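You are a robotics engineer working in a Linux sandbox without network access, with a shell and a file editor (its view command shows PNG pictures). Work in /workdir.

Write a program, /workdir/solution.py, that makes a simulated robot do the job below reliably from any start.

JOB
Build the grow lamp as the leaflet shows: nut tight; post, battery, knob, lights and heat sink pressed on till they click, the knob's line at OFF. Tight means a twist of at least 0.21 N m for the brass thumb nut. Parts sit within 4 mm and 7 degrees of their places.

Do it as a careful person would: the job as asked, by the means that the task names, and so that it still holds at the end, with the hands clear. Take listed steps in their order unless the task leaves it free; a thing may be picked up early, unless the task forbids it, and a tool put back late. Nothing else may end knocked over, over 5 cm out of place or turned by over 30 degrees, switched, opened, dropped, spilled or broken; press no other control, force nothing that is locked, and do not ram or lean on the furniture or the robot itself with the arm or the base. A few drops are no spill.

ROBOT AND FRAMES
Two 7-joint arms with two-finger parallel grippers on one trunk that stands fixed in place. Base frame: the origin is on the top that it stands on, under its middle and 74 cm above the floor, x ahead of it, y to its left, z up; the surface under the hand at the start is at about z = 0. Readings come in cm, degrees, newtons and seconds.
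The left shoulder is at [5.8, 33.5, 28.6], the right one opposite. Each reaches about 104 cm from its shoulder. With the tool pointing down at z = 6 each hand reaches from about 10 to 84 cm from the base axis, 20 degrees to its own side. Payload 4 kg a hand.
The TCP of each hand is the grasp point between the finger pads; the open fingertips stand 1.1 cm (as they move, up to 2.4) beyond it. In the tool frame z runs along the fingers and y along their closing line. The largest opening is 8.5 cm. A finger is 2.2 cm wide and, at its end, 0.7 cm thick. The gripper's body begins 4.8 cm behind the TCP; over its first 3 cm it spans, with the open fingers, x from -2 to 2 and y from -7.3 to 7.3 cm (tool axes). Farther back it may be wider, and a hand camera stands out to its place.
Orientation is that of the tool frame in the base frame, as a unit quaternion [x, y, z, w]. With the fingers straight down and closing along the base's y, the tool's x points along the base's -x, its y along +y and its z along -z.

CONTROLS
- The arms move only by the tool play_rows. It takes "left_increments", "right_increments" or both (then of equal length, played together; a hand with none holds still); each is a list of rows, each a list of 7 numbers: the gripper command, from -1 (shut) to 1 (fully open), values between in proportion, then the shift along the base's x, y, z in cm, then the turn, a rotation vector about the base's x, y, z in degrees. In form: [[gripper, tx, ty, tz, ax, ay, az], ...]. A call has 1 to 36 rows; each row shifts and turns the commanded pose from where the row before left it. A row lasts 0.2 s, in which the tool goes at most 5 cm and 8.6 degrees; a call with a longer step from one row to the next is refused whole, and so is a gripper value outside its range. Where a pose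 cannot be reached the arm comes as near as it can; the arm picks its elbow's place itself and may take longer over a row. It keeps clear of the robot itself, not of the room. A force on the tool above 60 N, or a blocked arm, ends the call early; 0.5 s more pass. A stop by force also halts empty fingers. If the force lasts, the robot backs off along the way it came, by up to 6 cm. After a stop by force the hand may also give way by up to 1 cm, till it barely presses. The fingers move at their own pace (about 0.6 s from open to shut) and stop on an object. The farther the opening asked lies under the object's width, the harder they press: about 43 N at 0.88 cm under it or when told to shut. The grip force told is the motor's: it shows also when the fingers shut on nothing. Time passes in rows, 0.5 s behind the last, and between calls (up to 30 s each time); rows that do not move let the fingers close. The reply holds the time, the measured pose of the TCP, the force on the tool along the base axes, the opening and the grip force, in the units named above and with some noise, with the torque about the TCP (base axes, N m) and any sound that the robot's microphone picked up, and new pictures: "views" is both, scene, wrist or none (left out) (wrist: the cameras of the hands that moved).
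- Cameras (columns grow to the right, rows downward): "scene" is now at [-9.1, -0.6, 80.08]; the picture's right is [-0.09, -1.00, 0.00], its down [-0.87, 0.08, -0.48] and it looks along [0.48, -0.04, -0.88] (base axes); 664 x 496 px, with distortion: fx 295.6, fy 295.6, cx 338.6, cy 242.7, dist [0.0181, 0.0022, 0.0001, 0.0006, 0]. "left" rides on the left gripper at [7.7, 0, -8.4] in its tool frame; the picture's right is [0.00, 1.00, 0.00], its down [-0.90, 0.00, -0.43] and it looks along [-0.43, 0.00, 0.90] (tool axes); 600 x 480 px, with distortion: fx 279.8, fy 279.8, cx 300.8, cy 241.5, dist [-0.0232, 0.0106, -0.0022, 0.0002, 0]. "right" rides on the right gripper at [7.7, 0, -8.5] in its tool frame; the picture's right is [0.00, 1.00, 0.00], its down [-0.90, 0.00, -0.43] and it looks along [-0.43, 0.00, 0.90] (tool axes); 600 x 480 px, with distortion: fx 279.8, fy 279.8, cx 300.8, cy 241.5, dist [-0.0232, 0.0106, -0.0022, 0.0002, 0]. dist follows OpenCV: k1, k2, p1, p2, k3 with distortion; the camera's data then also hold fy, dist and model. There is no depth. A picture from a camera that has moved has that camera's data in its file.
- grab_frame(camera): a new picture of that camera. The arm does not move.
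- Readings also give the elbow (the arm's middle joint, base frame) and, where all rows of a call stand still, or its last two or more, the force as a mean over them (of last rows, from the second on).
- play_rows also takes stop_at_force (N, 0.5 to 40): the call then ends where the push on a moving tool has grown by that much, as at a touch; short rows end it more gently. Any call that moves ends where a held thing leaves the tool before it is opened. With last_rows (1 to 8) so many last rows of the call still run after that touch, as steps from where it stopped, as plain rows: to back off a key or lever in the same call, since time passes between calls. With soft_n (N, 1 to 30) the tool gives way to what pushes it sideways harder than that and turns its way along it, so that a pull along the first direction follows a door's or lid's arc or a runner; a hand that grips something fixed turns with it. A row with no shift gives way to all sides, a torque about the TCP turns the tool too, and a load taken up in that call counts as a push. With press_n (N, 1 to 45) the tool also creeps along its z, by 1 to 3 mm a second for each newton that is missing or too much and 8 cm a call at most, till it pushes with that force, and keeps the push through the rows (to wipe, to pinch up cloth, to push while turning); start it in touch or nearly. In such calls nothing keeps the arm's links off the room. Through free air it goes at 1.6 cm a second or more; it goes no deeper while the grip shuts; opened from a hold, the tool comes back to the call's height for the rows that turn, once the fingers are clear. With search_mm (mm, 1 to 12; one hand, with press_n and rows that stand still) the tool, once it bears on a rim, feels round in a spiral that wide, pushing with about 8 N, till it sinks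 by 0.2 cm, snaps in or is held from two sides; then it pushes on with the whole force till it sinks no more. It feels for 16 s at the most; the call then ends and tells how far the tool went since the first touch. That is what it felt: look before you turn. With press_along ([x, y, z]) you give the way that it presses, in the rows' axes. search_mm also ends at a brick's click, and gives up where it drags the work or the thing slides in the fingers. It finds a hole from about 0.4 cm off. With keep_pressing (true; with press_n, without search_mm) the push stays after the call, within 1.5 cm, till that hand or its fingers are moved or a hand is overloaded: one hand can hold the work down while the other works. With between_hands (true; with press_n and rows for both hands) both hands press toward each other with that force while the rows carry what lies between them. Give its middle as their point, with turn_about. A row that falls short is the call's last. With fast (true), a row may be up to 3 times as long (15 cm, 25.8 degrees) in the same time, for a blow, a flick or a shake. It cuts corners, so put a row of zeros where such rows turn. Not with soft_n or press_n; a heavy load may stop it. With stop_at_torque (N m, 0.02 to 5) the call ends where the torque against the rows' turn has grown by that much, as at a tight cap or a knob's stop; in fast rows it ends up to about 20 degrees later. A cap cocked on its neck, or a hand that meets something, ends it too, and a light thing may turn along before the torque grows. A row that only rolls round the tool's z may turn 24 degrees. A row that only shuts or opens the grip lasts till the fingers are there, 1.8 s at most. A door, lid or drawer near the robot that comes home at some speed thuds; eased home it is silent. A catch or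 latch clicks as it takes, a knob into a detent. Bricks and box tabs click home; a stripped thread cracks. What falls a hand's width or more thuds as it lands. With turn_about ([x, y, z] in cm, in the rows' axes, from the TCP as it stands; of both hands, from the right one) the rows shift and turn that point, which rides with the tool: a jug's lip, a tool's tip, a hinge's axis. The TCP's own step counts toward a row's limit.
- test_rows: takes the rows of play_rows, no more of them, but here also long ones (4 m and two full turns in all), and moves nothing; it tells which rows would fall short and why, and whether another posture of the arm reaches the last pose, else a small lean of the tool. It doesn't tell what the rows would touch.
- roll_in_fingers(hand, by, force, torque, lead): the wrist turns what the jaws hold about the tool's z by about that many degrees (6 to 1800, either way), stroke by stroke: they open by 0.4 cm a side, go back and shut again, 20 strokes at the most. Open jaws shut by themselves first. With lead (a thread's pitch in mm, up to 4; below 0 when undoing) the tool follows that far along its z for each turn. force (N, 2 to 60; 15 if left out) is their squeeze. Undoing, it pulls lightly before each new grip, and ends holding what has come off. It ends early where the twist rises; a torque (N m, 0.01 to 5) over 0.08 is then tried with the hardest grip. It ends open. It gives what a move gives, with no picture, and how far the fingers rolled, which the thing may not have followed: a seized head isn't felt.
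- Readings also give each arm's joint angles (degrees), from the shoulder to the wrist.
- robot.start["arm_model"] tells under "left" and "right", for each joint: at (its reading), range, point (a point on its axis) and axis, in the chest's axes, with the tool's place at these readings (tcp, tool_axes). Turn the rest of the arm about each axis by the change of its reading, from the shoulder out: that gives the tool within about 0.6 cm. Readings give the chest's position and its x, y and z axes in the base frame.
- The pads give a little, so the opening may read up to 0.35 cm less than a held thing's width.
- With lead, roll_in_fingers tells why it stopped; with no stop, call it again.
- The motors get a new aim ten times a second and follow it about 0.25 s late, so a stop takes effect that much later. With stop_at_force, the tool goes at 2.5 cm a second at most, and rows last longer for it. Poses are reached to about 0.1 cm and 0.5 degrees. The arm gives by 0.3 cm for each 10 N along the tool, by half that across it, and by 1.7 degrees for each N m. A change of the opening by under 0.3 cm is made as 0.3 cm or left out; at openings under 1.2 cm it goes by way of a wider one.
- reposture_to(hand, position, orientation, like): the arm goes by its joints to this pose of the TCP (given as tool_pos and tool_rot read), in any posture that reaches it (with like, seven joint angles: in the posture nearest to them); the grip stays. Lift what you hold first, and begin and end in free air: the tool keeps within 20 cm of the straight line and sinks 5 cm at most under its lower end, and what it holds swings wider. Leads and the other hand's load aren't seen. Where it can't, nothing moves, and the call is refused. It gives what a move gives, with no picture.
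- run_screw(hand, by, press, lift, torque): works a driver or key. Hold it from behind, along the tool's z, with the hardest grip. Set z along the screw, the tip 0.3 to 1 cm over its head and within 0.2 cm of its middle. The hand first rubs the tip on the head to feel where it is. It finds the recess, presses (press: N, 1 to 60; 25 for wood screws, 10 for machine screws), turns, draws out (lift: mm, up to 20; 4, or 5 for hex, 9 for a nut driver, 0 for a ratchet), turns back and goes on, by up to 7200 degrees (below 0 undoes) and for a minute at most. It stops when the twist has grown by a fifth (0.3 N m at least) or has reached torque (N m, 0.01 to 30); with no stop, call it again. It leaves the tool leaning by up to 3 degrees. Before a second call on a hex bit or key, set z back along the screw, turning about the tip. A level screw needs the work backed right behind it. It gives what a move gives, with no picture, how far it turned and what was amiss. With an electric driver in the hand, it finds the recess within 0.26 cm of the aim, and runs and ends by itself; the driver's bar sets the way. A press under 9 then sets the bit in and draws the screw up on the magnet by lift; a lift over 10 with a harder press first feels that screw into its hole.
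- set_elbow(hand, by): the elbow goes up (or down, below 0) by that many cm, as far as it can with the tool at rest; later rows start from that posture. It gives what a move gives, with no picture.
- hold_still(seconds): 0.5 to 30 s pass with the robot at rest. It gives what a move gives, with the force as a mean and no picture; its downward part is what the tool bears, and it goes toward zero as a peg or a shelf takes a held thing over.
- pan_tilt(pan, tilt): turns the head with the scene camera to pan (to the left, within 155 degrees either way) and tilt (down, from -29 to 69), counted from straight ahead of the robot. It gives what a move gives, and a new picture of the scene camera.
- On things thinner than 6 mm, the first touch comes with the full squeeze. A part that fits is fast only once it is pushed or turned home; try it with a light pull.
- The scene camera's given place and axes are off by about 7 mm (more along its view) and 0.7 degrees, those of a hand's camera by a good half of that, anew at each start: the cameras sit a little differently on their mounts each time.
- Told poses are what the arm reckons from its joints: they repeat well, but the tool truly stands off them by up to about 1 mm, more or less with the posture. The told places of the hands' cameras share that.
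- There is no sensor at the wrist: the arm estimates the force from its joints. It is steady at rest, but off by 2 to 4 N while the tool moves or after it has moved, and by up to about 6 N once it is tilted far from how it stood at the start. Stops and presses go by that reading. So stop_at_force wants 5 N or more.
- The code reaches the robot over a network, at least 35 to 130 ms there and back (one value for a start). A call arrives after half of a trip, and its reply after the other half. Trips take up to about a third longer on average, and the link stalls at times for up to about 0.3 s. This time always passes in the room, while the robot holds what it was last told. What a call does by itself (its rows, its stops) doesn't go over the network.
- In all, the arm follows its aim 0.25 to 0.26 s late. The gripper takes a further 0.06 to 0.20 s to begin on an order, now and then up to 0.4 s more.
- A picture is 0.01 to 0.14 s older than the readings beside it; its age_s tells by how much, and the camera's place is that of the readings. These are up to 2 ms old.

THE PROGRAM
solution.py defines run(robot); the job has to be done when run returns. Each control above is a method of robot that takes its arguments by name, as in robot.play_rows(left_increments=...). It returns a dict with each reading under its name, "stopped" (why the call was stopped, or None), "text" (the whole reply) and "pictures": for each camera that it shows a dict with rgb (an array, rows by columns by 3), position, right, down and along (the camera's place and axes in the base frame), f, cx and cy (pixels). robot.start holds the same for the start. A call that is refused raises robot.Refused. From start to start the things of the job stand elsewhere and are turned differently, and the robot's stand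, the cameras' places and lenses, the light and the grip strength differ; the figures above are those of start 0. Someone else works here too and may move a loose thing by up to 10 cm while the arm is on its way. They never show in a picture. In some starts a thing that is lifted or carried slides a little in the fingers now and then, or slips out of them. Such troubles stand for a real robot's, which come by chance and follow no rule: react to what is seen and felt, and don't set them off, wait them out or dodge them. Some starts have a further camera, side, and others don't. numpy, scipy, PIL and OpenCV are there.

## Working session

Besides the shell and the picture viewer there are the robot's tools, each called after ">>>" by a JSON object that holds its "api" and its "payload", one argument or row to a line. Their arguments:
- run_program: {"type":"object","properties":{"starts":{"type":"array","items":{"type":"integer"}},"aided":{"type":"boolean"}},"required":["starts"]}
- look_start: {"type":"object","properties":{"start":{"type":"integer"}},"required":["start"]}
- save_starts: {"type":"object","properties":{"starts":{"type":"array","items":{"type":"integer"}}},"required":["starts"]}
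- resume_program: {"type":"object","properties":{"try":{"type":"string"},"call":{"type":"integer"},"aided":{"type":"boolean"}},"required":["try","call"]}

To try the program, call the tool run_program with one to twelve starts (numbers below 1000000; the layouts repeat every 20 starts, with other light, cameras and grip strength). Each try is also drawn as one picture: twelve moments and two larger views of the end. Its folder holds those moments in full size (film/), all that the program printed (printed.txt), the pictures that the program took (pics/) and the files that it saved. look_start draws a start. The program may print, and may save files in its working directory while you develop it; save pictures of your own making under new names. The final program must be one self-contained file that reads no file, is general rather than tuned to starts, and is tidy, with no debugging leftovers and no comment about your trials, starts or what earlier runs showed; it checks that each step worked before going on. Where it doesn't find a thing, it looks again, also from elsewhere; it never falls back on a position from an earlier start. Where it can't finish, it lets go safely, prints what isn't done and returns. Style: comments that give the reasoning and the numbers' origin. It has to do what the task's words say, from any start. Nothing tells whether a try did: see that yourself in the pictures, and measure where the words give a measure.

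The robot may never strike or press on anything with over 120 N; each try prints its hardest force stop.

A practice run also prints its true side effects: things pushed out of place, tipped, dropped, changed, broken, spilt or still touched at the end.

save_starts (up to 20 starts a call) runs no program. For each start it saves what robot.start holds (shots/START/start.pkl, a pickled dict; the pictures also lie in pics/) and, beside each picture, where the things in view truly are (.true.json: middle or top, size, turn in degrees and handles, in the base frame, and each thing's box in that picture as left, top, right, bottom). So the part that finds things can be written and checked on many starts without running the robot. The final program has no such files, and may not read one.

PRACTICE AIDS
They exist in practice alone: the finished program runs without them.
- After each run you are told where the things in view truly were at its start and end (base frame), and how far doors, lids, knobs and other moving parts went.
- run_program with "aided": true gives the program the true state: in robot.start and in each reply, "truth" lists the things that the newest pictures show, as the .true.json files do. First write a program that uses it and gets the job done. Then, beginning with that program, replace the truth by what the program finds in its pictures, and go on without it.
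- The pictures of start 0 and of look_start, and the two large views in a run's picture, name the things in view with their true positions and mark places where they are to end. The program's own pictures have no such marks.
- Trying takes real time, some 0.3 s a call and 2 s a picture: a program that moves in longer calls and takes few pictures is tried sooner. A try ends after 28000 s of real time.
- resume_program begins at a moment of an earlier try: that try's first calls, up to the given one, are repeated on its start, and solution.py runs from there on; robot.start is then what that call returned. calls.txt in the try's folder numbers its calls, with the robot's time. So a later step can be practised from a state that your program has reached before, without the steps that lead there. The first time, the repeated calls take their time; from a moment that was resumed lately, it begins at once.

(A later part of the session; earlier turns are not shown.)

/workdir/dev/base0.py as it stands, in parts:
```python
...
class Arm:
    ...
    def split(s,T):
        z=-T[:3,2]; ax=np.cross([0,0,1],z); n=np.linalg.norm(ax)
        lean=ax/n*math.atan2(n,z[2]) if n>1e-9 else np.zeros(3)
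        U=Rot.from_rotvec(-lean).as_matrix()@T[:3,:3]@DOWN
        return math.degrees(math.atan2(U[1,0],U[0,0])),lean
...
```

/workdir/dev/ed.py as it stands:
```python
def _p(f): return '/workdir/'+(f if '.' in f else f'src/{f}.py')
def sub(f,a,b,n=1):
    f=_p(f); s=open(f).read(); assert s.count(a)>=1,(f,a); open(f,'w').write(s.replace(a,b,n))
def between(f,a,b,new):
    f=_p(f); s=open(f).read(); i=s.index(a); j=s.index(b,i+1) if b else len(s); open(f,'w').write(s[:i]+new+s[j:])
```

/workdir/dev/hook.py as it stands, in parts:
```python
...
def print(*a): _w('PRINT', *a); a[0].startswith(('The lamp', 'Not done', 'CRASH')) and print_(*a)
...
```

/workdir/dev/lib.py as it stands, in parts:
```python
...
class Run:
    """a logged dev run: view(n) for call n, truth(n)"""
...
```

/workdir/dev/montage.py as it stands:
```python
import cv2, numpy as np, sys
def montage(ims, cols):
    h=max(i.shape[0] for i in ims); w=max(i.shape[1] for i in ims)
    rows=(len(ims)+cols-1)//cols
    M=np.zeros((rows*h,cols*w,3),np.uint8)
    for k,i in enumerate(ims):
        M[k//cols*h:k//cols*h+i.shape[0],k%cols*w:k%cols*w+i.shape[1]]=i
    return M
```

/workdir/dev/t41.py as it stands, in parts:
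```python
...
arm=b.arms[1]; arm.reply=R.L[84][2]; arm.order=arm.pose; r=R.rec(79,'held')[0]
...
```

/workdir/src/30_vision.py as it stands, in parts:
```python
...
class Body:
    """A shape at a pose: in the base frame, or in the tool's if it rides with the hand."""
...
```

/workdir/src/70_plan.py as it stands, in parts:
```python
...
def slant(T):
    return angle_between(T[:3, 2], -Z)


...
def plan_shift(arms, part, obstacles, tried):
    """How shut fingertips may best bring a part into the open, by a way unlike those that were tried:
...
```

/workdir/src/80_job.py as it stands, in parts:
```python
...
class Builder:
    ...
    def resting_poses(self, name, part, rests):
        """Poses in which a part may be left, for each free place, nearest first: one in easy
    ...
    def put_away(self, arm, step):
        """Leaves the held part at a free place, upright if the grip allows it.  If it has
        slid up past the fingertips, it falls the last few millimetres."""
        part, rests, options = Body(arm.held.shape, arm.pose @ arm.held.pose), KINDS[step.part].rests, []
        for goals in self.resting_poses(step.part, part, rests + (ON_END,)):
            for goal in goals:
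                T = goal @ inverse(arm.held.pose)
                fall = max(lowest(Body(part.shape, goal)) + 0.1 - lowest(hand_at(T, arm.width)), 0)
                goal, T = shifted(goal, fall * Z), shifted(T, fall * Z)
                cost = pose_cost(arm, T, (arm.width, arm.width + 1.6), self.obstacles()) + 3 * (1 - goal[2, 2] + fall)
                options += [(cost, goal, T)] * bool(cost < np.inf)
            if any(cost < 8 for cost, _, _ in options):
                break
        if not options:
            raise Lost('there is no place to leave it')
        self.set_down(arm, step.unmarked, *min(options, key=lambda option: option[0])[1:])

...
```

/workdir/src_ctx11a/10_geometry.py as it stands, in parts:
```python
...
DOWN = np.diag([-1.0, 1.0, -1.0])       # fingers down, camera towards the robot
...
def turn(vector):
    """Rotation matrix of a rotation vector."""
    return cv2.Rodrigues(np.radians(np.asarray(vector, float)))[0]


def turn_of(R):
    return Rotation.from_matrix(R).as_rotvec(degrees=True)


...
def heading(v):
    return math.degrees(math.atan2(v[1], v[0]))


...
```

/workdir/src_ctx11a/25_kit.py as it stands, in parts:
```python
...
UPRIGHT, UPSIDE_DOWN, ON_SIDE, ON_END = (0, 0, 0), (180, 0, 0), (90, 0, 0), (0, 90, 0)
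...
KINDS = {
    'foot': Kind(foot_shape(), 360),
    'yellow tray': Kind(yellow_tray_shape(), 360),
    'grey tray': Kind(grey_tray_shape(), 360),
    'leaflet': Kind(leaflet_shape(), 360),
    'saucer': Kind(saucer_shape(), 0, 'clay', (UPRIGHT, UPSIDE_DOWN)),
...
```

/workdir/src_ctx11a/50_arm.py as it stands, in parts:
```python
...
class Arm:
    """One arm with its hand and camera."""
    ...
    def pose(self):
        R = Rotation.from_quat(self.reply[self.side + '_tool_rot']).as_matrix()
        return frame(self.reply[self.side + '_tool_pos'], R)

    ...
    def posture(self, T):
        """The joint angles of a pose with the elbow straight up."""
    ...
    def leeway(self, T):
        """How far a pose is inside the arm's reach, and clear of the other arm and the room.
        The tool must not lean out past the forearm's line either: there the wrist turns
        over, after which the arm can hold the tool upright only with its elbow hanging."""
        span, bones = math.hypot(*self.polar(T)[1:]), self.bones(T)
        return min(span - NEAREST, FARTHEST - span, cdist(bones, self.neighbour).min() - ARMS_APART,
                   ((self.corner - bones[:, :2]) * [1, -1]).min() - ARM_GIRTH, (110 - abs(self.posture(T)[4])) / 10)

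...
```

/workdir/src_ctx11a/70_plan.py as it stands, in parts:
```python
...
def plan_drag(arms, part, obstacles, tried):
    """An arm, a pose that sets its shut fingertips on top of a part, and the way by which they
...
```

```bash
cd /workdir; cat src/30_vision.py src/60_scene.py
```

```text
# ---------------------------------------------------------------- vision

# The ranges of log(red / green), log(blue / green) and log brightness that each
# material takes under the room's lights, in a camera that shows its own hand as HAND_GREY.
HAND_GREY = np.float32([56, 55.5, 57.5])
TOE = 14        # with this added, sRGB values are a plain power of the light
PALETTE = {
    'olive': ((-0.17, -0.03), (-0.11, 0.0), (3.9, 4.85)),
    'clay': ((0.42, 0.66), (-0.6, -0.2), (3.8, 5.0)),
    'white': ((-0.05, 0.09), (-0.25, 0.04), (5.25, 5.6)),
    'shaded': ((-0.06, 0.14), (-0.36, 0.06), (4.7, 5.6)),       # the side of a white thing
    'red': ((0.7, 1.6), (-0.25, 0.08), (3.9, 5.2)),
    'line': ((0.14, 1.6), (-0.18, 0.08), (4.2, 5.5)),           # red, blurred with white
    'blue': ((-0.7, -0.15), (0.4, 1.0), (4.0, 5.2)),
    'label': ((-0.7, -0.05), (0.15, 1.0), (4.3, 5.4)),          # blue, blurred with white
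    'paper': ((-0.08, 0.1), (-0.1, 0.1), (4.4, 5.6)),
    'steel': ((-0.08, 0.1), (-0.15, 0.1), (4.4, 5.6)),          # where it mirrors the ceiling
    'black': ((-0.12, 0.16), (-0.5, 0.18), (2.0, 4.25)),
    'dark': ((-0.06, 0.18), (-0.55, 0.16), (3.0, 4.6)),
    'green': ((-0.8, -0.28), (-0.78, -0.35), (4.0, 5.15)),
    'brass': ((0.12, 0.45), (-2.6, -0.85), (3.9, 5.3)),
    'wood': ((0.14, 0.4), (-0.6, -0.2), (4.3, 5.35)),
    'cream': ((-0.03, 0.12), (-0.6, -0.15), (4.6, 5.6)),
    'glowing': ((-0.05, 0.12), (-0.6, 0.04), (5.0, 5.6)),       # cream that faces the light
    'yellow': ((0.07, 0.22), (-0.85, -0.62), (4.6, 5.35)),
    'grey': ((-0.08, 0.04), (-0.04, 0.07), (4.8, 5.35)),
}


def likeness(tones, colour, shade=0.0):
    """How well pixels fit a colour of the palette, which may be darker by shade, from 0 to 1."""
    low, high = np.float32(PALETTE[colour]).T
    miss = (tones - np.clip(tones, low - np.float32(shade * Z), high)) / np.float32([0.05, 0.07, 0.15])
    return np.exp(-(miss ** 2).sum(2) / 2)


@dataclass(eq=False)
class Body:
    """A shape at a pose: in the base frame, or in the tool's if it rides with the hand."""
    shape: Shape
    pose: np.ndarray
    in_hand: bool = False
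    score: float = 0.0


def score_of(body):
    return body.score


def middle_of(body):
    return apply(body.pose, body.shape.middle)


def lowest(body):
    return (body.shape.corners @ body.pose[2, :3]).min() + body.pose[2, 3]


def squared(body, normal):
    """The body turned about its middle to lie true against a face with that normal
    (the table, a finger's pad), if that takes less than 8 degrees."""
    own = normal @ body.pose[:3, :3]
    R = body.pose[:3, :3] @ turn_onto(np.where(np.abs(own) < 0.14, 0, own), own)
    return Body(body.shape, frame(middle_of(body) - R @ body.shape.middle, R), body.in_hand, body.score)


def rolled(body, angle):
    """The body in the same place, turned about its own x."""
    R = body.pose[:3, :3] @ turn(angle * X)
    return Body(body.shape, frame(middle_of(body) - R @ body.shape.middle, R), body.in_hand, body.score)


def laid(shape, R, place):
    """The pose of a shape turned by R that lies with its middle over the place."""
    return frame(place - (R @ shape.middle) * [1, 1, 0] - (shape.corners @ R[2]).min() * Z, R)


def settled(body):
    """A body that touches down nearly upright, once it has been let go."""
    R = turn_onto(body.pose[:3, 2], Z) @ body.pose[:3, :3]
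    return Body(body.shape, laid(body.shape, R, np.r_[middle_of(body)[:2], lowest(body)]))


def on_table(body):
    return Body(body.shape, frame(body.pose[:3, 3] * [1, 1, 0], turn(heading(body.pose[:3, 0]) * Z)))


def sample(image, pixels, mode=cv2.INTER_LINEAR):
    return cv2.remap(image, pixels.astype(np.float32), None, mode, borderMode=cv2.BORDER_REPLICATE)


def told_camera(picture):
    u, _, vt = np.linalg.svd(np.c_[picture['right'], picture['down'], picture['along']])
    return frame(picture['position'], u @ vt)


class View:
    """One picture of a hand's camera, with the tool's pose and what may hide things."""

    def __init__(self, arm, reply):
        picture = reply['pictures'][arm.side]
        self.arm, self.lens = arm, picture
        self.told = told_camera(picture)
        self.width = round(reply[arm.side + '_width'], 1)
        self.held, self.blockers = [arm.held] if arm.held else [], []
        self.forget()

    def forget(self):
        """Frees the maps that a search has made."""
        self._likeness, self._grain = {}, {}

    @property
    def soft(self):
        return cv2.GaussianBlur(self.lens['rgb'].astype(np.float32), (0, 0), 0.7)

    @cached_property
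    def tones(self):
        """The picture in the palette's terms, without its camera's cast and exposure."""
        raw = self.soft
        rgb = (raw + TOE) * self.arm.gains - TOE
        # A clipped channel tells only the least that it is: it is taken for the strongest.
        rgb += np.clip((raw - 245) / 8, 0, 1) * (rgb.max(2, keepdims=True) - rgb)
        log = np.log(np.clip(rgb, 0, 255) + 8)
        return np.dstack([log[..., 0] - log[..., 1], log[..., 2] - log[..., 1], log.mean(2)])

    @cached_property
    def slopes(self):
        return [cv2.Sobel(self.soft, -1, dx, 1 - dx, scale=1 / 8) for dx in (1, 0)]

    @cached_property
    def level(self):
        return cv2.GaussianBlur(self.soft.mean(2), (0, 0), 2.5) + 25

    @property
    def camera(self):
        return self.told @ self.arm.correction

    @property
    def tool(self):
        return self.told @ inverse(self.arm.told_mount)

    def place(self, body):
        return self.tool @ body.pose if body.in_hand else body.pose

    def pixels(self, Q):
        """Pixels of points in the camera's frame (OpenCV's lens model)."""
        k1, k2, p1, p2, _ = map(float, self.lens['dist'])
        z = np.maximum(Q[..., 2], 0.5)
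        x, y = np.clip(Q[..., 0] / z, -3, 3), np.clip(Q[..., 1] / z, -3, 3)
        r = x * x + y * y
        s = 1 + k1 * r + k2 * r * r
        u = self.lens['f'] * (x * s + 2 * p1 * x * y + p2 * (r + 2 * x * x)) + self.lens['cx']
        v = self.lens['fy'] * (y * s + p1 * (r + 2 * y * y) + 2 * p2 * x * y) + self.lens['cy']
        return np.stack([u, v], -1)

    def within(self, uv, border=4):
        h, w = self.lens['rgb'].shape[:2]
        u, v = uv[..., 0], uv[..., 1]
        return (u > border) & (v > border) & (u < w - 1 - border) & (v < h - 1 - border)

    def unblocked(self, points, body=None):
        """Which points (base frame) neither the hand nor another known thing hides."""
        eye = self.camera[:3, 3]
        clear = np.ones(len(points), bool)
        for other in [Body(gripper(self.width), np.eye(4), True)] + self.blockers:
            if body is not None and other.shape is body.shape:
                continue
            back = inverse(self.place(other))
            # Edges close to another outline are spoilt by the blur; what is held
            # touches the fingers and can spare no margin.
            margin = -0.03 if body is not None and body.in_hand or not other.in_hand else 0.15
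            clear[clear] = ~other.shape.hides(apply(back, points[clear]), apply(back, eye), margin)
        return clear

    def shows(self, points, body):
        """Whether the picture has most of a body's points in it, with nothing else before them."""
        return (self.within(self.pixels(apply(inverse(self.camera), points))) & self.unblocked(points, body)).mean() > 0.7

    @cached_property
    def open_pixels(self):
        """1 where the picture shows more than the hand and what it holds."""
        h, w = self.lens['rgb'].shape[:2]
        v, u = np.mgrid[3:h:6, 3:w:6].reshape(2, -1)
        rays = np.c_[(u - self.lens['cx']) / self.lens['f'], (v - self.lens['cy']) / self.lens['fy'], np.ones(len(u))]
        hidden = np.zeros(len(rays), bool)
        for body in [Body(gripper(self.width), np.eye(4))] + self.held:
            T = inverse(body.pose) @ self.arm.mount
            hidden |= body.shape.hides(apply(T, 30 * rays), T[:3, 3], 0.3)
        return cv2.resize(np.float32(~hidden).reshape(len(range(3, h, 6)), -1), (w, h))

    def likeness(self, colour):
        if colour not in self._likeness:
            self._likeness[colour] = likeness(self.tones, colour)
        return self._likeness[colour]

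    def grain(self, blur):
        """The edges' directions as a field of doubled angles, in which the two sides
        of a line add up and the speckle of a cloth cancels."""
        if blur not in self._grain:
            gx, gy = self.slopes
            field = np.dstack([(gy * gy - gx * gx).sum(2), (-2 * gx * gy).sum(2)])
            field /= ((gx * gx + gy * gy).sum(2) + (1.5 * EDGE_CONTRAST * self.level) ** 2)[..., None]
            self._grain[blur] = cv2.GaussianBlur(field, (0, 0), blur) * math.hypot(1, blur / 2)
        return self._grain[blur]

    def shown(self, body):
        """Indices of the body's edge samples that are in sight."""
        T, P = self.place(body), body.shape.edges[0]
        eye = apply(inverse(T), self.camera[:3, 3])
        Q = apply(inverse(self.camera) @ T, P)
        index = np.flatnonzero(facing(body.shape.edges, eye) & self.within(self.pixels(Q)) & (Q[:, 2] > 2))
        index = index[~body.shape.hides(P[index], eye)]
        return index[self.unblocked(apply(T, P[index]), body)]

    def trace(self, body, index, reach):
        """Looks across each edge sample for the picture's edge, within about reach
        pixels.  Gives the samples (camera frame), the pixel normals, the offsets
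        found, their strengths (0 to 1) and the pixel length each one stands for."""
        T = inverse(self.camera) @ self.place(body)
        Q = apply(T, body.shape.edges[0][index])
        uv = self.pixels(Q)
        along = self.pixels(Q + body.shape.edges[1][index] @ T[:3, :3].T) - uv
        length = np.linalg.norm(along, axis=1)
        along = unit(along)
        across = along[:, ::-1] * [1, -1]
        steps = np.arange(-math.ceil(4 * reach) - 1, math.ceil(4 * reach) + 2) / 2
        sums = [0, 0]
        for slide in (-1.5, 0, 1.5):
            grid = (uv + slide * along)[:, None] + steps[:, None] * across[:, None]
            for k in (0, 1):
                sums[k] = sums[k] + sample(self.slopes[k], grid, cv2.INTER_CUBIC) / 3
        rise, drift = (np.linalg.norm(sums[0] * d[:, None, :1] + sums[1] * d[:, None, 1:], axis=2)
                       for d in (across, along))
        contrast = np.maximum(rise - drift, 0) / sample(self.level, grid)
        strength = contrast ** 2 / (contrast ** 2 + EDGE_CONTRAST ** 2)
        peak = (rise[:, 1:-1] >= rise[:, :-2]) & (rise[:, 1:-1] > rise[:, 2:])
        merit = peak * (strength * np.sqrt(contrast) * np.exp(-(steps / reach) ** 2 / 2))[:, 1:-1]
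        rows, k = np.arange(len(Q)), merit.argmax(1) + 1
        a, b, c = rise[rows, k - 1], rise[rows, k], rise[rows, k + 1]
        offset = steps[k] + 0.25 * np.clip((a - c) / (a - 2 * b + c - 1e-9), -1, 1)
        return Q, across, offset, strength[rows, k] * peak[rows, k - 1], length

    def pull(self, body, index, reach):
        """The edges' pull on the body, as weighted least-squares rows: the gradient
        of each offset by its point (camera frame), the points, and the offsets."""
        Q, across, offset, strength, length = self.trace(body, index, reach)
        g = np.c_[across, -(across * Q[:, :2]).sum(1) / Q[:, 2]] * self.lens['f'] / Q[:, 2:]
        # An edge is good to about half a pixel, and errs alike over some ten pixels.
        w = np.sqrt(strength * np.minimum(length / 10, 1) / (1 + (2 * offset / reach) ** 2)) / 0.5
        return g * w[:, None], Q, offset * w


EDGE_CONTRAST = 0.02        # slope per pixel, as a share of the brightness: twice the grain
# The reaches, in pixels, by which a fit closes in:
FINE = (2.5, 2, 1.5, 1.2, 1.2)
COARSE = (5, 4, 3, 2, 2, 1.5, 1.2, 1.2)
WIDE = (10, 8, 7, 6) + COARSE       # from near by, this doesn't catch on the wrong side of a thin wall


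def pose_rows(view, body, g, Q):
    """Rows for a shift and turn of the body in its parent's axes."""
    M = view.arm.mount if body.in_hand else view.camera
    g = g @ M[:3, :3].T
    return np.c_[g, np.radians(np.cross(apply(M, Q) - body.pose[:3, 3], g))]


def fit(body, views, sigma, reaches=FINE):
    """The body moved onto its edges in the views.  sigma is how well its pose was
    known: three shifts and three turns in its parent's axes."""
    body, start = Body(body.shape, body.pose, body.in_hand), body.pose
    prior = 1 / np.maximum(sigma, 1e-4) ** 2
    for n, reach in enumerate(reaches):
        if n % 3 == 0:
            indices = [view.shown(body) for view in views]
        H = np.diag(prior)
        b = -prior * offset(start, body.pose)
        for view, index in zip(views, indices):
            if len(index):
                g, Q, r = view.pull(body, index, reach)
                J = pose_rows(view, body, g, Q)
                H, b = H + J.T @ J, b + J.T @ r
        body.pose = nudged(body.pose, np.linalg.solve(H, b))
    body.score = agreement(body, views, indices)
    return body


def agreement(body, views, indices):
    """The share of the edges in sight that the pictures bear out."""
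    found, sought = 0.0, 10.0
    for view, index in zip(views, indices):
        if len(index):
            _, _, offset, strength, length = view.trace(body, index, 1.2)
            found += (length * strength * np.exp(-(offset / 1.2) ** 2 / 2)).sum()
            sought += length.sum()
    return found / sought


def balance(arm, views):
    """Sets the camera's gains by its own hand, a grey card that every picture shows."""
    logs = np.log(np.vstack([view.soft[view.open_pixels == 0] for view in views]) + TOE)
    level = logs.mean(1, keepdims=True)
    arm.gains = (HAND_GREY + TOE) / np.exp(np.median(logs - level, axis=0) + np.median(level))


def calibrate(arm, foot, views):
    """Corrects the camera's place on its hand (told to about 0.4 cm and 0.4 degrees)
    till the views agree on the foot."""
    foot = on_table(foot)
    start = foot.pose
    prior = 1 / np.r_[0.4, 0.4, 0.6, 0.5, 0.5, 0.5, 2, 2, 0.02, 0.02, 0.02, 5] ** 2
    for n, reach in enumerate((8, 6, 5) + COARSE):
        if n % 3 == 0:
            indices = [view.shown(foot) for view in views]
        H, b = np.diag(prior), -prior * np.r_[offset(np.eye(4), arm.correction), offset(start, foot.pose)]
        for view, index in zip(views, indices):
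            if len(index):
                # Blur takes half a pixel off a dark outline, so that from 33 cm the foot
                # looks 0.2 cm farther off than it is; this goes with the distance squared.
                seeming = Body(foot.shape, shifted(foot.pose, -0.2 * (view.camera[2, 3] / 33) ** 2 * Z))
                g, Q, r = view.pull(seeming, index, reach)
                J = np.c_[-g, -np.radians(np.cross(Q, g)), pose_rows(view, foot, g, Q)]
                H, b = H + J.T @ J, b + J.T @ r
        step = np.linalg.solve(H, b)
        arm.correction = arm.correction @ nudged(np.eye(4), step[:6])
        foot.pose = nudged(foot.pose, step[6:])
    return agreement(foot, views, indices)


# ---------------------------------------------------------------- the table and what is on it

TABLE = Body(Shape().prism((40, 0), (200, 200), -10, 0, edges=''), np.eye(4))
TRUNK = Body(Shape().prism(O, 7, 0, 70, edges='').prism((6, 33), 6, 0, 36, edges='')
             .prism((6, -33), 6, 0, 36, edges=''), np.eye(4))
MIDDLE = np.array([32.0, -4.0, 0.0])        # of the table's part between the arms
CORNER = (22, -74)      # where the window behind the table meets the wall on its right, from the leaflet


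def nearby(a, b, room, way=None):
    """Whether two bodies' bounding spheres come within room, or would along a way."""
    d = middle_of(b) - middle_of(a)
    if way is not None:
        d = d - max(d @ way, 0) * way
    return np.linalg.norm(d) < a.shape.radius + b.shape.radius + room


def skin_near(a, b, room, way=None):
    """The points of a's skin that may matter to b, in b's frame."""
    if a is TABLE:
        return np.zeros((0, 3))
    P = apply(inverse(b.pose) @ a.pose, a.shape.skin)
    d = P - b.shape.middle
    if way is not None:
        d = np.cross(d, way @ b.pose[:3, :3])
    return P[(d * d).sum(1) < (b.shape.radius + room) ** 2]


def crowding(mover, obstacles):
    """A cost that grows as the mover nears things, infinite where it would touch."""
    cost = 0.0
    for other in obstacles:
        if nearby(mover, other, 1.5):
            for a, b in ((mover, other), (other, mover)):
                P = skin_near(a, b, 1.5)
                gaps = b.shape.gaps(P).min(1, initial=9)
                if gaps.min() < 0.06:
                    return np.inf
                cost += 0.5 * np.exp(-(gaps if b is other else gaps.min()) / 0.4).sum()
    return cost


def way_clear(mover, obstacles, way, margin):
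    """How far the mover must go that way to be past all things by the margin."""
    need = 0.0
    for other in obstacles:
        if nearby(mover, other, 2 * margin, way):
            for a, b, w in ((mover, other, way), (other, mover, -way)):
                P = skin_near(a, b, 2 * margin, w)
                need = max(need, b.shape.way_out(P, w @ b.pose[:3, :3], margin).max(initial=0))
    return need


class Scene:
    """Where each thing was last seen, and which parts are on the lamp."""

    def __init__(self):
        self.things, self.built = {}, []
        self.corner = np.array([82, -np.inf])

    def others(self, *names):
        return [body for name, body in self.things.items() if name not in names]

    def put(self, name, body):
        """Notes a thing's place.  What is built onto it goes along with it."""
        self.things[name] = body
        for part in self.built:
            if STEP_OF[part].on == name:
                self.put(part, Body(KINDS[part].shape, self.seat(STEP_OF[part])))

    def floor(self, points):
        """The height of the table, the tray or the foot under each point."""
        heights = np.zeros(len(points))
        for name, half, top in (('yellow tray', (12.2, 14.2), TRAY_FLOOR), ('grey tray', (12.2, 14.2), TRAY_FLOOR),
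                                ('foot', (11.5, 7), DECK)):
            if name in self.things:
                heights[(np.abs(apply(inverse(self.things[name].pose), points)[:, :2]) < half).all(1)] = top
        return heights

    def ground(self, name, centre, reach):
        """Gives the places where a thing may rest within reach of the centre, by their step."""
        def places(step):
            P = np.mgrid[-reach:reach:step, -reach:reach:step, 0:1].reshape(3, -1).T
            P = P[np.hypot(P[:, 0], P[:, 1]) <= reach] + [centre[0], centre[1], 0]
            # Drip tubes lie along the wall, and look much like a lying post.
            P = P[(P[:, 0] > 2) & (P[:, 0] < self.corner[0] - 10) & (P[:, 1] > self.corner[1] + 16)]
            if name not in STEP_OF:
                return P
            P[:, 2] = self.floor(P)
            for other, body in self.things.items():
                q = apply(inverse(body.pose), P)
                if other == 'leaflet':          # its pictures of the parts must not be taken for them
                    P = P[(q[:, 1] < 0) | (np.abs(q[:, 0]) > 21 + q[:, 1])]
                elif other in STEP_OF and other != name:
                    taken = np.linalg.norm(q - body.shape.middle, axis=1) < body.shape.radius + 1
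                    taken[taken] = body.shape.gaps(q[taken] + 0.5 * body.pose[2, :3]).min(0) < 0.3
                    P = P[~taken]
            return P
        return places

    def rested(self, name):
        """A thing where it was last seen, but at the height and tilt that its support
        gives it, as a camera tells these worst."""
        body = self.things[name]
        if name not in STEP_OF:
            return on_table(body)
        if name in self.built or self.seated(name, 0.4):
            seat = self.seat(STEP_OF[name])
            if name == 'head' and 'nut' not in self.built:
                seat = seat @ frame(0.05 * Z, turn(DROOP * Y))
            R = turn_onto(body.pose[:3, 2], seat[:3, 2]) @ body.pose[:3, :3]
            return Body(body.shape, frame((*body.pose[:2, 3], seat[2, 3]), R))
        body = squared(body, Z)
        gap = lowest(body) - self.floor(middle_of(body)[None])[0]
        return Body(body.shape, shifted(body.pose, -gap * (abs(gap) < 0.45) * Z))

    def seat(self, step):
        """The pose in which a part is to end."""
        carrier = self.things[step.on].pose
        yaw = heading((carrier if step.on == 'head' else self.things['foot'].pose)[:3, 0])
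        height = {'foot': 0, 'post': DECK, 'head': DECK + STEP_OF['head'].seat[2]}[step.on]
        # The stud and the collar on it stay plumb, however the head may hang.
        above = apply(carrier, (0, 0, step.seat[2] if step.on == 'post' else 1.0 * (step.on == 'head')))
        return frame((*above[:2], height), turn(yaw * Z)) @ frame(step.seat)

    def misfit(self, name):
        """How far a part is from its seat: sideways, upward, in tilt and in heading."""
        step, T = STEP_OF[name], self.things[name].pose
        d = offset(self.seat(step), T)
        return math.hypot(d[0], d[1]), d[2], angle_between(T[:3, 2], Z), wrap(d[5], step.period) if step.period else 0

    def seated(self, name, height):
        """Whether a part stands in its seat, proud of it by no more than height."""
        if STEP_OF[name].on not in ['foot'] + self.built:
            return False
        aside, up, tilt, _ = self.misfit(name)
        return aside < 0.45 and up < height and tilt < 7
```

```bash
cd /workdir; cat dev/lib.py | head -80; cat dev/t41.py; cat dev/t29.py; grep -n "def turn_of" -A4 src/10_geometry.py; grep -n "def heading" -A4 src/10_geometry.py; ls runs | wc -l; du -sh runs
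```

```text
import sys, glob, pickle, os
sys.path.insert(0,'/workdir/dev')
from montage import montage
for _f in sorted(glob.glob('/workdir/src/*.py')): exec(compile(open(_f).read(),_f,'exec'))
np.set_printoptions(precision=2,suppress=True,linewidth=160)
class FakeArm0:
    def __init__(s,side,x=np.zeros(6)):
        s.side=side
        a=np.radians(25.45)
        s.told_mount=frame([7.638,-0.027,-8.542],turn([-.03,0,.06])@np.c_[[0,1,0],[-np.cos(a),0,-np.sin(a)],[-np.sin(a),0,np.cos(a)]])
        s.mount=s.told_mount@frame(x[:3],turn(x[3:]))
def overlay(view,bodies,scale=3,box=None,gam=1.,pad=15):
    pts=[]
    for b in bodies:
        i=view.shown(b)
        if not len(i): continue
        T=inverse(view.camera)@view.place(b); Q=apply(T,b.shape.edges[0][i]); pts.append(view.pixels(Q))
    pts=np.vstack(pts) if pts else np.array([[0,0],[599,479.]])
    if box is None: box=np.r_[np.maximum(pts.min(0)-pad,0),np.minimum(pts.max(0)+pad,[600,480])].astype(int)
    im=(255*(view.lens["rgb"][box[1]:box[3],box[0]:box[2],::-1]/255)**gam).astype(np.uint8)
    if scale>20: scale=scale/max(im.shape[:2])
    im=cv2.resize(im,None,fx=scale,fy=scale,interpolation=cv2.INTER_CUBIC)
    for p in (pts-box[:2]+.5)*scale-.5: cv2.circle(im,tuple((p*8).round().astype(int)),8,(255,0,255),-1,cv2.LINE_AA,3)
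    return im[::-1,::-1].copy()
def dimfit(build,p0,poses,viewsets,sig,reaches=(3,2,2,1.5,1.2,1.2,1,1),free=None,in_hand=False,psig=.1):
    """fit dimensions (dict) and poses (one per view set)"""
    p=dict(p0); names=free or list(p); poses=list(poses); start=list(poses)
    for reach in reaches:
        sh=build(**p); dP=[]
        for n in names:
            s2=build(**{**p,n:p[n]+1e-6}); dP.append((s2.edges[0]-sh.edges[0])/1e-6 if len(s2.edges[0])==len(sh.edges[0]) else (sh.edges[0]-build(**{**p,n:p[n]-1e-6}).edges[0])/1e-6)
        m=len(names); N=m+6*len(poses); pr=np.r_[np.full(m,1/psig**2),np.tile(1/np.maximum(sig,1e-4)**2,len(poses))]
        H=np.diag(pr); b=-pr*np.r_[[p[n]-p0[n] for n in names],np.concatenate([np.r_[a[:3,3]-s[:3,3],turn_of(a[:3,:3]@s[:3,:3].T)] for a,s in zip(poses,start)])]
        for k,views in enumerate(viewsets):
            body=Body(sh,poses[k],in_hand)
            for v in views:
                i=v.shown(body)
                if not len(i): continue
                g,Q,r=v.pull(body,i,reach); R=(inverse(v.camera)@v.place(body))[:3,:3]
                J=np.zeros((len(r),N)); J[:,m+6*k:m+6*k+6]=pose_rows(v,body,g,Q)
                for j,d in enumerate(dP): J[:,j]=(g*(d[i]@R.T)).sum(1)
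                H+=J.T@J; b+=J.T@r
        x=np.linalg.solve(H,b)
        for j,n in enumerate(names): p[n]+=x[j]
        poses=[nudged(T,x[m+6*k:m+6*k+6]) for k,T in enumerate(poses)]
    sd=np.sqrt(np.diag(np.linalg.inv(H)))
    print(' '.join(f'{n}={p[n]:.3f}({sd[j]*1000:.0f})' for j,n in enumerate(names)))
    sh=build(**p); bodies=[Body(sh,T,in_hand) for T in poses]
    for b,vs in zip(bodies,viewsets): print('  pose',b.pose[:3,3],turn_of(b.pose[:3,:3]),'score %.2f'%agreement(b,vs,[v.shown(b) for v in vs]))
    return p,bodies

class FakeArm(FakeArm0):
    def __init__(s,side,x=np.zeros(6)):
        FakeArm0.__init__(s,side); s.correction=frame(x[:3],turn(x[3:])); s.__dict__.pop('mount',None); s.held=None; s.gains=np.ones(3,np.float32)
FakeArm0.__init__=(lambda f:lambda s,side:(setattr(s,'side',side),setattr(s,'told_mount',frame([7.638,-0.027,-8.542],turn([-.03,0,.06])@np.c_[[0,1,0],[-np.cos(np.radians(25.45)),0,-np.sin(np.radians(25.45))],[-np.sin(np.radians(25.45)),0,np.cos(np.radians(25.45))]])))and None)(None)
FakeArm.mount=property(lambda s:s.told_mount@s.correction)
def survey_log(k):
    L=pickle.load(open(sorted(glob.glob(f'/workdir/runs/01[12]_start{k}/log.pkl'))[-1],'rb'))
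    arms={s:FakeArm(s) for s in ('right','left')}
    views=[View(arms['right' if i<7 else 'left'],r) for i,r in enumerate(L[1:])]
    for s,a in arms.items():
        Ms=[inverse(frame(r[s+'_tool_pos'],Rotation.from_quat(r[s+'_tool_rot']).as_matrix()))@told_camera(r['pictures'][s]) for r in L if s in r['pictures']]
        a.told_mount=nudged(Ms[0],np.mean([offset(Ms[0],M) for M in Ms],0))
    for a in arms.values(): balance(a,[v for v in views if v.arm is a])
    truth={}
    for r in L: truth.update({t['name']:t for t in r['truth']})
    return L,arms,views,truth
NAMES={'foot':'lamp foot','saucer':'clay saucer','head':'white lamp head','spacer':'black spacer','battery':'green battery','knob':'timer knob','post':'square lamp post','nut':'brass thumb nut','red light':'red plug-in light','blue light':'blue plug-in light','white light':'white plug-in light','heat sink':'black heat sink','leaflet':'grow lamp leaflet','yellow tray':'yellow lamp tray','grey tray':'grey lamp tray'}
def true_pose(name,truth):
    t=truth[NAMES[name]]; R=turn(t['yaw']*Z); p=np.r_[t['centre'][:2],t['foot_top_z'][0]]
    if name=='head': p=p-7.425*R[:,0]
    if name=='leaflet': p=p-9.65*R[:,1]
    return frame(p,R)
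import json
def pic_view(run,i,width,corr):
    """the i-th picture after the start's of a run, without log.pkl"""
    fs=[f for f in sorted(glob.glob(f'/workdir/runs/{run}/pics/*.png')) if '/000_' not in f]; f=fs[i]; side='left' if 'left' in f else 'right'
    p=json.load(open(f[:-3]+'json')); p['rgb']=cv2.imread(f)[...,::-1].copy()
    return View(FakeArm(side,np.array(corr,float)),{'pictures':{side:p},side+'_width':width})
class Run:
from lib import *
R=Run('038_start58'); truth=R.truth(84)
class Rb: pass
rb=Rb(); rb.start=R.L[0][2]; b=Builder(rb)
for n in NAMES:
    if n!='saucer': b.scene.put(n,Body(KINDS[n].shape,true_pose(n,truth)))
arm=b.arms[1]; arm.reply=R.L[84][2]; arm.order=arm.pose; r=R.rec(79,'held')[0]
arm.held=Body(KINDS['saucer'].shape,inverse(r['tool'])@r['pose'],True)
b.set_down=lambda arm,st,goal,T: print(goal[:3,3],goal[2,2],T[:3,3],slant(T))
b.put_away(arm,STEPS[0])
"""t29.py seed count : planner coverage over random drops"""
from t7 import *
def scen(seed):
    rng=np.random.default_rng(seed); k=int(rng.integers(20)); name=STEPS[int(rng.integers(11))].part
    b,st=setup(k,name); b.scene.corner=b.scene.things['leaflet'].pose[:2,3]+CORNER
    for a in b.arms: a.corner=b.scene.corner
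    kind=KINDS[name]; src=middle_of(b.scene.things[name]); dst=b.scene.seat(st)[:3,3]
    rests={'battery':(UPRIGHT,UPSIDE_DOWN,ON_SIDE,ON_END),'saucer':(UPRIGHT,),'head':(UPRIGHT,UPRIGHT,UPRIGHT,UPSIDE_DOWN),'heat sink':(UPRIGHT,UPRIGHT,UPRIGHT,UPSIDE_DOWN,ON_SIDE),'post':((88,0,0),)}.get(name,kind.rests)
    rest=rests[int(rng.integers(len(rests)))]
    for i in range(200):
        at=src+(dst-src)*rng.uniform(0,1)+rng.normal(0,5,3); lay(b,st,rest,rng.uniform(0,360),at); body=b.scene.things[name]
        if at[0]>8 and crowding(Body(body.shape,shifted(body.pose,.12*Z)),b.obstacles(name))<np.inf: return b,st,f'{seed} L{k} {name} {tuple(rest)} {middle_of(body).round(0)}'
def chain2(b,st):
    out=[]
    for i in range(6):
        t=time.time()
        try: p,direct=b.choose(st)
        except Setback as e: out.append('NOGRIP'); break
        if p is None:
            try: arm,T,way=plan_drag(b.arms,b.scene.things[st.part],b.obstacles(st.part),[])
            except Setback as e: out.append('NOFINGER'); break
            out.append(f'DRAG{slant(T):.0f}'); body=b.scene.things[st.part]; b.scene.put(st.part,Body(body.shape,shifted(body.pose,way))); continue
        body=b.scene.things[st.part]
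        out.append(f"{p.arm.side[0]}{slant(body.pose@p.grasp):.0f}>{slant(p.goal@p.grasp):.0f}c{p.cost:.0f}")
        if direct: break
        g=Body(body.shape,p.goal); b.scene.put(st.part,settled(g) if p.goal[2,2]>.8 else g); b.detours+=1
    else: out.append('ENDLESS')
    return ' '.join(out)
if __name__=='__main__':
    for seed in range(int(sys.argv[1]),int(sys.argv[1])+int(sys.argv[2])) if sys.argv[1]!='s' else map(int,sys.argv[2:]):
        r=scen(seed)
        if r: t=time.time(); print(r[2],'|',chain2(*r[:2]),f'{time.time()-t:.0f}s',flush=True)
32:def turn_of(R):
33-    return Rotation.from_matrix(R).as_rotvec(degrees=True)
34-
35-
36-def frame(p=(0, 0, 0), R=np.eye(3)):
64:def heading(v):
65-    return math.degrees(math.atan2(v[1], v[0]))
66-
67-
68-def angle_between(a, b):
155
5.9G	runs
```

```bash
cd /workdir/dev; cat > t45.py <<'E'
"""wrist statistics: model q5/q6 against the true joints, over all dev logs"""
from lib import *
rows=[]
for f in sorted(glob.glob('/workdir/runs/0[2-4]*/log.pkl')):
    run=f.split('/')[-2]
    try: R=Run(run)
    except Exception as e: continue
    class Rb: pass
    rb=Rb(); rb.start=R.L[0][2]
    try: arms={s:Arm(rb,s) for s in ('right','left')}
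    except Exception: continue
    for n in (sorted(R.L) if isinstance(R.L,dict) else range(len(R.L))):
        r=R.L[n][2]
        if not isinstance(r,dict) or 'right_joint angles' not in r: continue
        for s,a in arms.items():
            a.reply=r; q=a.joints; m=a.posture(a.pose)
            rows.append((run,n,s,slant(a.pose),q[2],q[4],q[5],m[4],m[5]))
pickle.dump(rows,open('/tmp/wrist.pkl','wb'))
A=np.array([r[3:] for r in rows]); print(len(A))
print('|q3| percentiles',np.percentile(np.abs(A[:,1]),[50,75,90,95,99]))
seen=set()
for i,r in enumerate(rows):
    if r[6]<0 and (r[0],r[2]) not in seen:
        seen.add((r[0],r[2])); print(r[:3],np.round(r[3:]), 'before',np.round(rows[i-2][3:]))
for lo,hi in ((60,70),(70,80),(80,90),(90,100),(100,110),(110,180)):
    k=(np.abs(A[:,4])>=lo)&(np.abs(A[:,4])<hi); print(lo,hi,k.sum(),len({rows[i][0] for i in np.flatnonzero(k)}),'flipped',(A[k,3]<0).sum(), 'true |q5| max',np.abs(A[k,2]).max(initial=0).round(), 'min q6',A[k,3].min(initial=99).round())
E
timeout 550 python t45.py
```

```text
53244
|q3| percentiles [18.3 34.4 47.3 51.4 66.3]
('021_start32', 288, 'left') [ 60. -56.  32.  -4. -97.  60.] before [ 30. -10.  10.  84.   3.  83.]
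('021_start33', 310, 'right') [ 37. -19. -79. -37. 100.  25.] before [ 45.  -5. -32.  51. -35.  53.]
('021_start36', 335, 'right') [  34.  -43.   10.   -4. -100.   30.] before [25.  3. 14. 56. 17. 57.]
('021_start38', 263, 'right') [   0.  -38. -146.  -64.   -0.   58.] before [  45.   35. -143.   49. -165.   37.]
('042_start87', 241, 'left') [ 45. -61. -63.  -9. -97.  45.] before [  0. -33.  10.  70.  -0.  69.]
60 70 111 15 flipped 0 true |q5| max 81.0 min q6 7.0
70 80 57 8 flipped 0 true |q5| max 84.0 min q6 16.0
80 90 45 10 flipped 0 true |q5| max 92.0 min q6 14.0
90 100 35 9 flipped 10 true |q5| max 98.0 min q6 -9.0
100 110 20 5 flipped 7 true |q5| max 102.0 min q6 -37.0
110 180 13 2 flipped 6 true |q5| max 146.0 min q6 -32.0
```

```bash
cd /workdir/dev; python - <<'E'
s=open('t29.py').read()
s=s.replace("arm,T,way=plan_drag(","arm,T,way,_=plan_shift(")
open('t29.py','w').write(s)
E
(timeout 280 python t29.py 0 60 > /tmp/cov110.txt &) ; sleep 8; python - <<'E'
from ed import *
sub('50_arm',"(110 - abs(self.posture(T)[4])) / 10)","(90 - abs(self.posture(T)[4])) / 7)")
sub('80_job',"""        part, rests, options = Body(arm.held.shape, arm.pose @ arm.held.pose), KINDS[step.part].rests, []
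        for goals in self.resting_poses(step.part, part, rests + (ON_END,)):
""","""        part, options = Body(arm.held.shape, arm.pose @ arm.held.pose), []
        R = DOWN @ arm.held.pose[:3, :3]        # near the table it can be tilted only about the closing line
        rests = [turn_of(turn((tilt - heading(R[[2, 0], 2])) * Y) @ R) for tilt in (0, 90, 180, 270)]
        for goals in self.resting_poses(step.part, part, rests):
""")
E
timeout 280 python t29.py 0 60 > /tmp/cov90.txt; sleep 5; paste -d'|' /tmp/cov110.txt <(cut -d'|' -f2 /tmp/cov90.txt) | cut -c1-170; python t41.py
```

```text
0 L17 red light (90, 0, 0) [ 28. -10.   1.] | r47>45c8 r0>0c1 4s| r47>45c8 r0>0c1 4s
1 L9 spacer (90, 0, 0) [16. 32.  2.] | l33>30c6 l45>15c5 r0>0c2 9s| l33>30c6 l45>15c5 r0>0c2 8s
2 L16 knob (0, 0, 0) [30. 22.  1.] | r10>10c2 3s| r10>10c2 3s
3 L16 saucer (0, 0, 0) [33.  5.  1.] | l0>0c1 1s| l0>0c1 1s
4 L14 heat sink (90, 0, 0) [ 31. -33.   3.] | DRAG0 DRAG0 DRAG20 DRAG0 DRAG0 DRAG0 ENDLESS 16s| DRAG0 DRAG0 DRAG20 DRAG0 DRAG0 DRAG0 ENDLESS 16s
5 L13 blue light (0, 0, 0) [ 27. -17.   1.] | l10>10c2 2s| l10>10c2 2s
6 L8 spacer (90, 0, 0) [32. 33.  2.] | l15>0c1 l45>15c5 l0>0c2 5s| l15>0c1 l45>15c5 l0>0c2 4s
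7 L18 nut (90, 0, 0) [28.  1.  3.] | r30>30c5 l21>45c4 l0>0c1 26s| r30>30c5 l21>45c4 l0>0c1 25s
8 L14 post (88, 0, 0) [12. -6.  1.] | r13>15c6 r30>60c8 4s| r13>15c6 r30>60c8 4s
9 L8 white light (59, 0, 0) [ 36. -11.   1.] | r29>30c7 r0>0c1 18s| r29>30c7 r0>0c1 18s
10 L15 heat sink (0, 0, 0) [ 34. -38.   2.] | r0>0c1 0s| r0>0c1 0s
11 L2 battery (0, 90, 0) [32. -0.  2.] | l30>30c3 l0>0c1 3s| l30>30c3 l0>0c1 3s
12 L12 knob (90, 0, 0) [37. 37.  2.] | l21>45c4 l0>0c1 1s| l21>45c4 l0>0c1 1s
13 L17 white light (59, 0, 0) [ 20. -46.   1.] | r27>45c6 r0>0c1 8s| r27>45c6 r0>0c1 7s
14 L3 white light (90, 0, 0) [ 27. -21.   2.] | r47>45c8 l0>0c1 11s| r47>45c8 l0>0c1 11s
15 L18 red light (90, 0, 0) [ 22. -13.   1.] | l47>45c7 r0>0c1 5s| l47>45c7 r0>0c1 5s
16 L10 nut (90, 0, 0) [32. 24.  2.] | r15>45c4 r0>0c1 1s| r15>45c4 r0>0c1 1s
17 L14 white light (0, 0, 0) [ 30. -21.   1.] | l0>0c1 1s| l0>0c1 1s
18 L17 head (0, 0, 0) [ 41. -24.   1.] | r0>0c3 1s| r0>0c3 1s
19 L11 head (0, 0, 0) [41. -3.  1.] | r0>0c1 0s| r0>0c1 0s
20 L17 post (88, 0, 0) [34. 14.  1.] | l2>0c4 l45>45c6 5s| l2>0c4 l45>45c7 5s
21 L6 blue light (180, 0, 0) [ 37. -16.   2.] | l0>0c2 l45>45c8 r47>45c7 r0>0c1 25s| l0>0c2 l45>45c8 r45>45c6 r0>0c1 29s
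22 L15 head (0, 0, 0) [27. -8.  2.] | l0>0c3 0s| l0>0c3 0s
23 L0 red light (180, 0, 0) [ 11. -19.   1.] | l45>45c8 r47>45c7 l0>0c1 9s| l45>45c8 r47>45c7 l0>0c1 9s
24 L7 post (88, 0, 0) [34. 11.  1.] | DRAG0 r2>0c4 r45>45c6 16s| DRAG0 r2>0c4 r45>45c6 15s
25 L10 battery (0, 90, 0) [15.  5.  2.] | r30>30c4 l0>0c1 3s| r30>30c4 l0>0c1 3s
26 L17 spacer (90, 0, 0) [35. 42.  1.] | l33>30c5 l45>15c4 l0>0c2 6s| l33>30c5 l45>15c4 l0>0c2 6s
27 L0 red light (0, 0, 0) [23. -5.  2.] | l20>20c4 8s| l20>20c4 7s
28 L13 white light (0, 0, 0) [ 21. -17.   1.] | l0>0c1 0s| l0>0c1 0s
29 L18 saucer (0, 0, 0) [24.  4.  2.] | l0>0c1 1s| l0>0c1 1s
30 L2 knob (90, 0, 0) [31. 23.  2.] | l45>15c4 r0>0c1 2s| l45>15c4 r0>0c1 2s
31 L10 white light (180, 0, 0) [ 30. -22.   1.] | l45>45c8 l45>45c6 l0>0c1 19s| l45>45c8 l45>45c6 l0>0c1 18s
32 L17 battery (0, 90, 0) [34. 15.  2.] | r30>30c4 l0>0c1 2s| r30>30c4 l0>0c1 2s
33 L17 head (0, 0, 0) [48.  5.  1.] | r0>0c1 0s| r0>0c1 0s
34 L1 saucer (0, 0, 0) [38. 21.  1.] | r10>10c3 5s| r10>10c3 5s
35 L2 post (88, 0, 0) [41.  3.  1.] | r28>60c9 1s| r28>60c9 1s
36 L7 battery (180, 0, 0) [23.  8.  1.] | r0>0c1 l45>45c6 l30>30c3 l0>0c1 12s| r0>0c1 l45>45c6 l30>30c3 l0>0c1 11s
37 L3 red light (90, 0, 0) [ 27. -15.   1.] | l15>15c2 l45>45c6 r0>0c1 27s| l15>15c2 l45>45c6 r0>0c1 26s
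38 L4 spacer (0, 0, 0) [18. 12.  0.] | r0>0c2 1s| r0>0c2 1s
39 L19 spacer (0, 0, 0) [19. 22.  1.] | r0>0c2 1s| r0>0c2 1s
40 L11 blue light (0, 0, 0) [ 28. -15.   1.] | l10>10c2 3s| l10>10c2 3s
| DRAG0 DRAG0 DRAG20 DRAG20 DRAG20 DRAG20 ENDLESS 15s
[19.78 -6.96  0.68] 0.9757134398852737 [20.35 -7.19  2.38] 0.832465441108974
```

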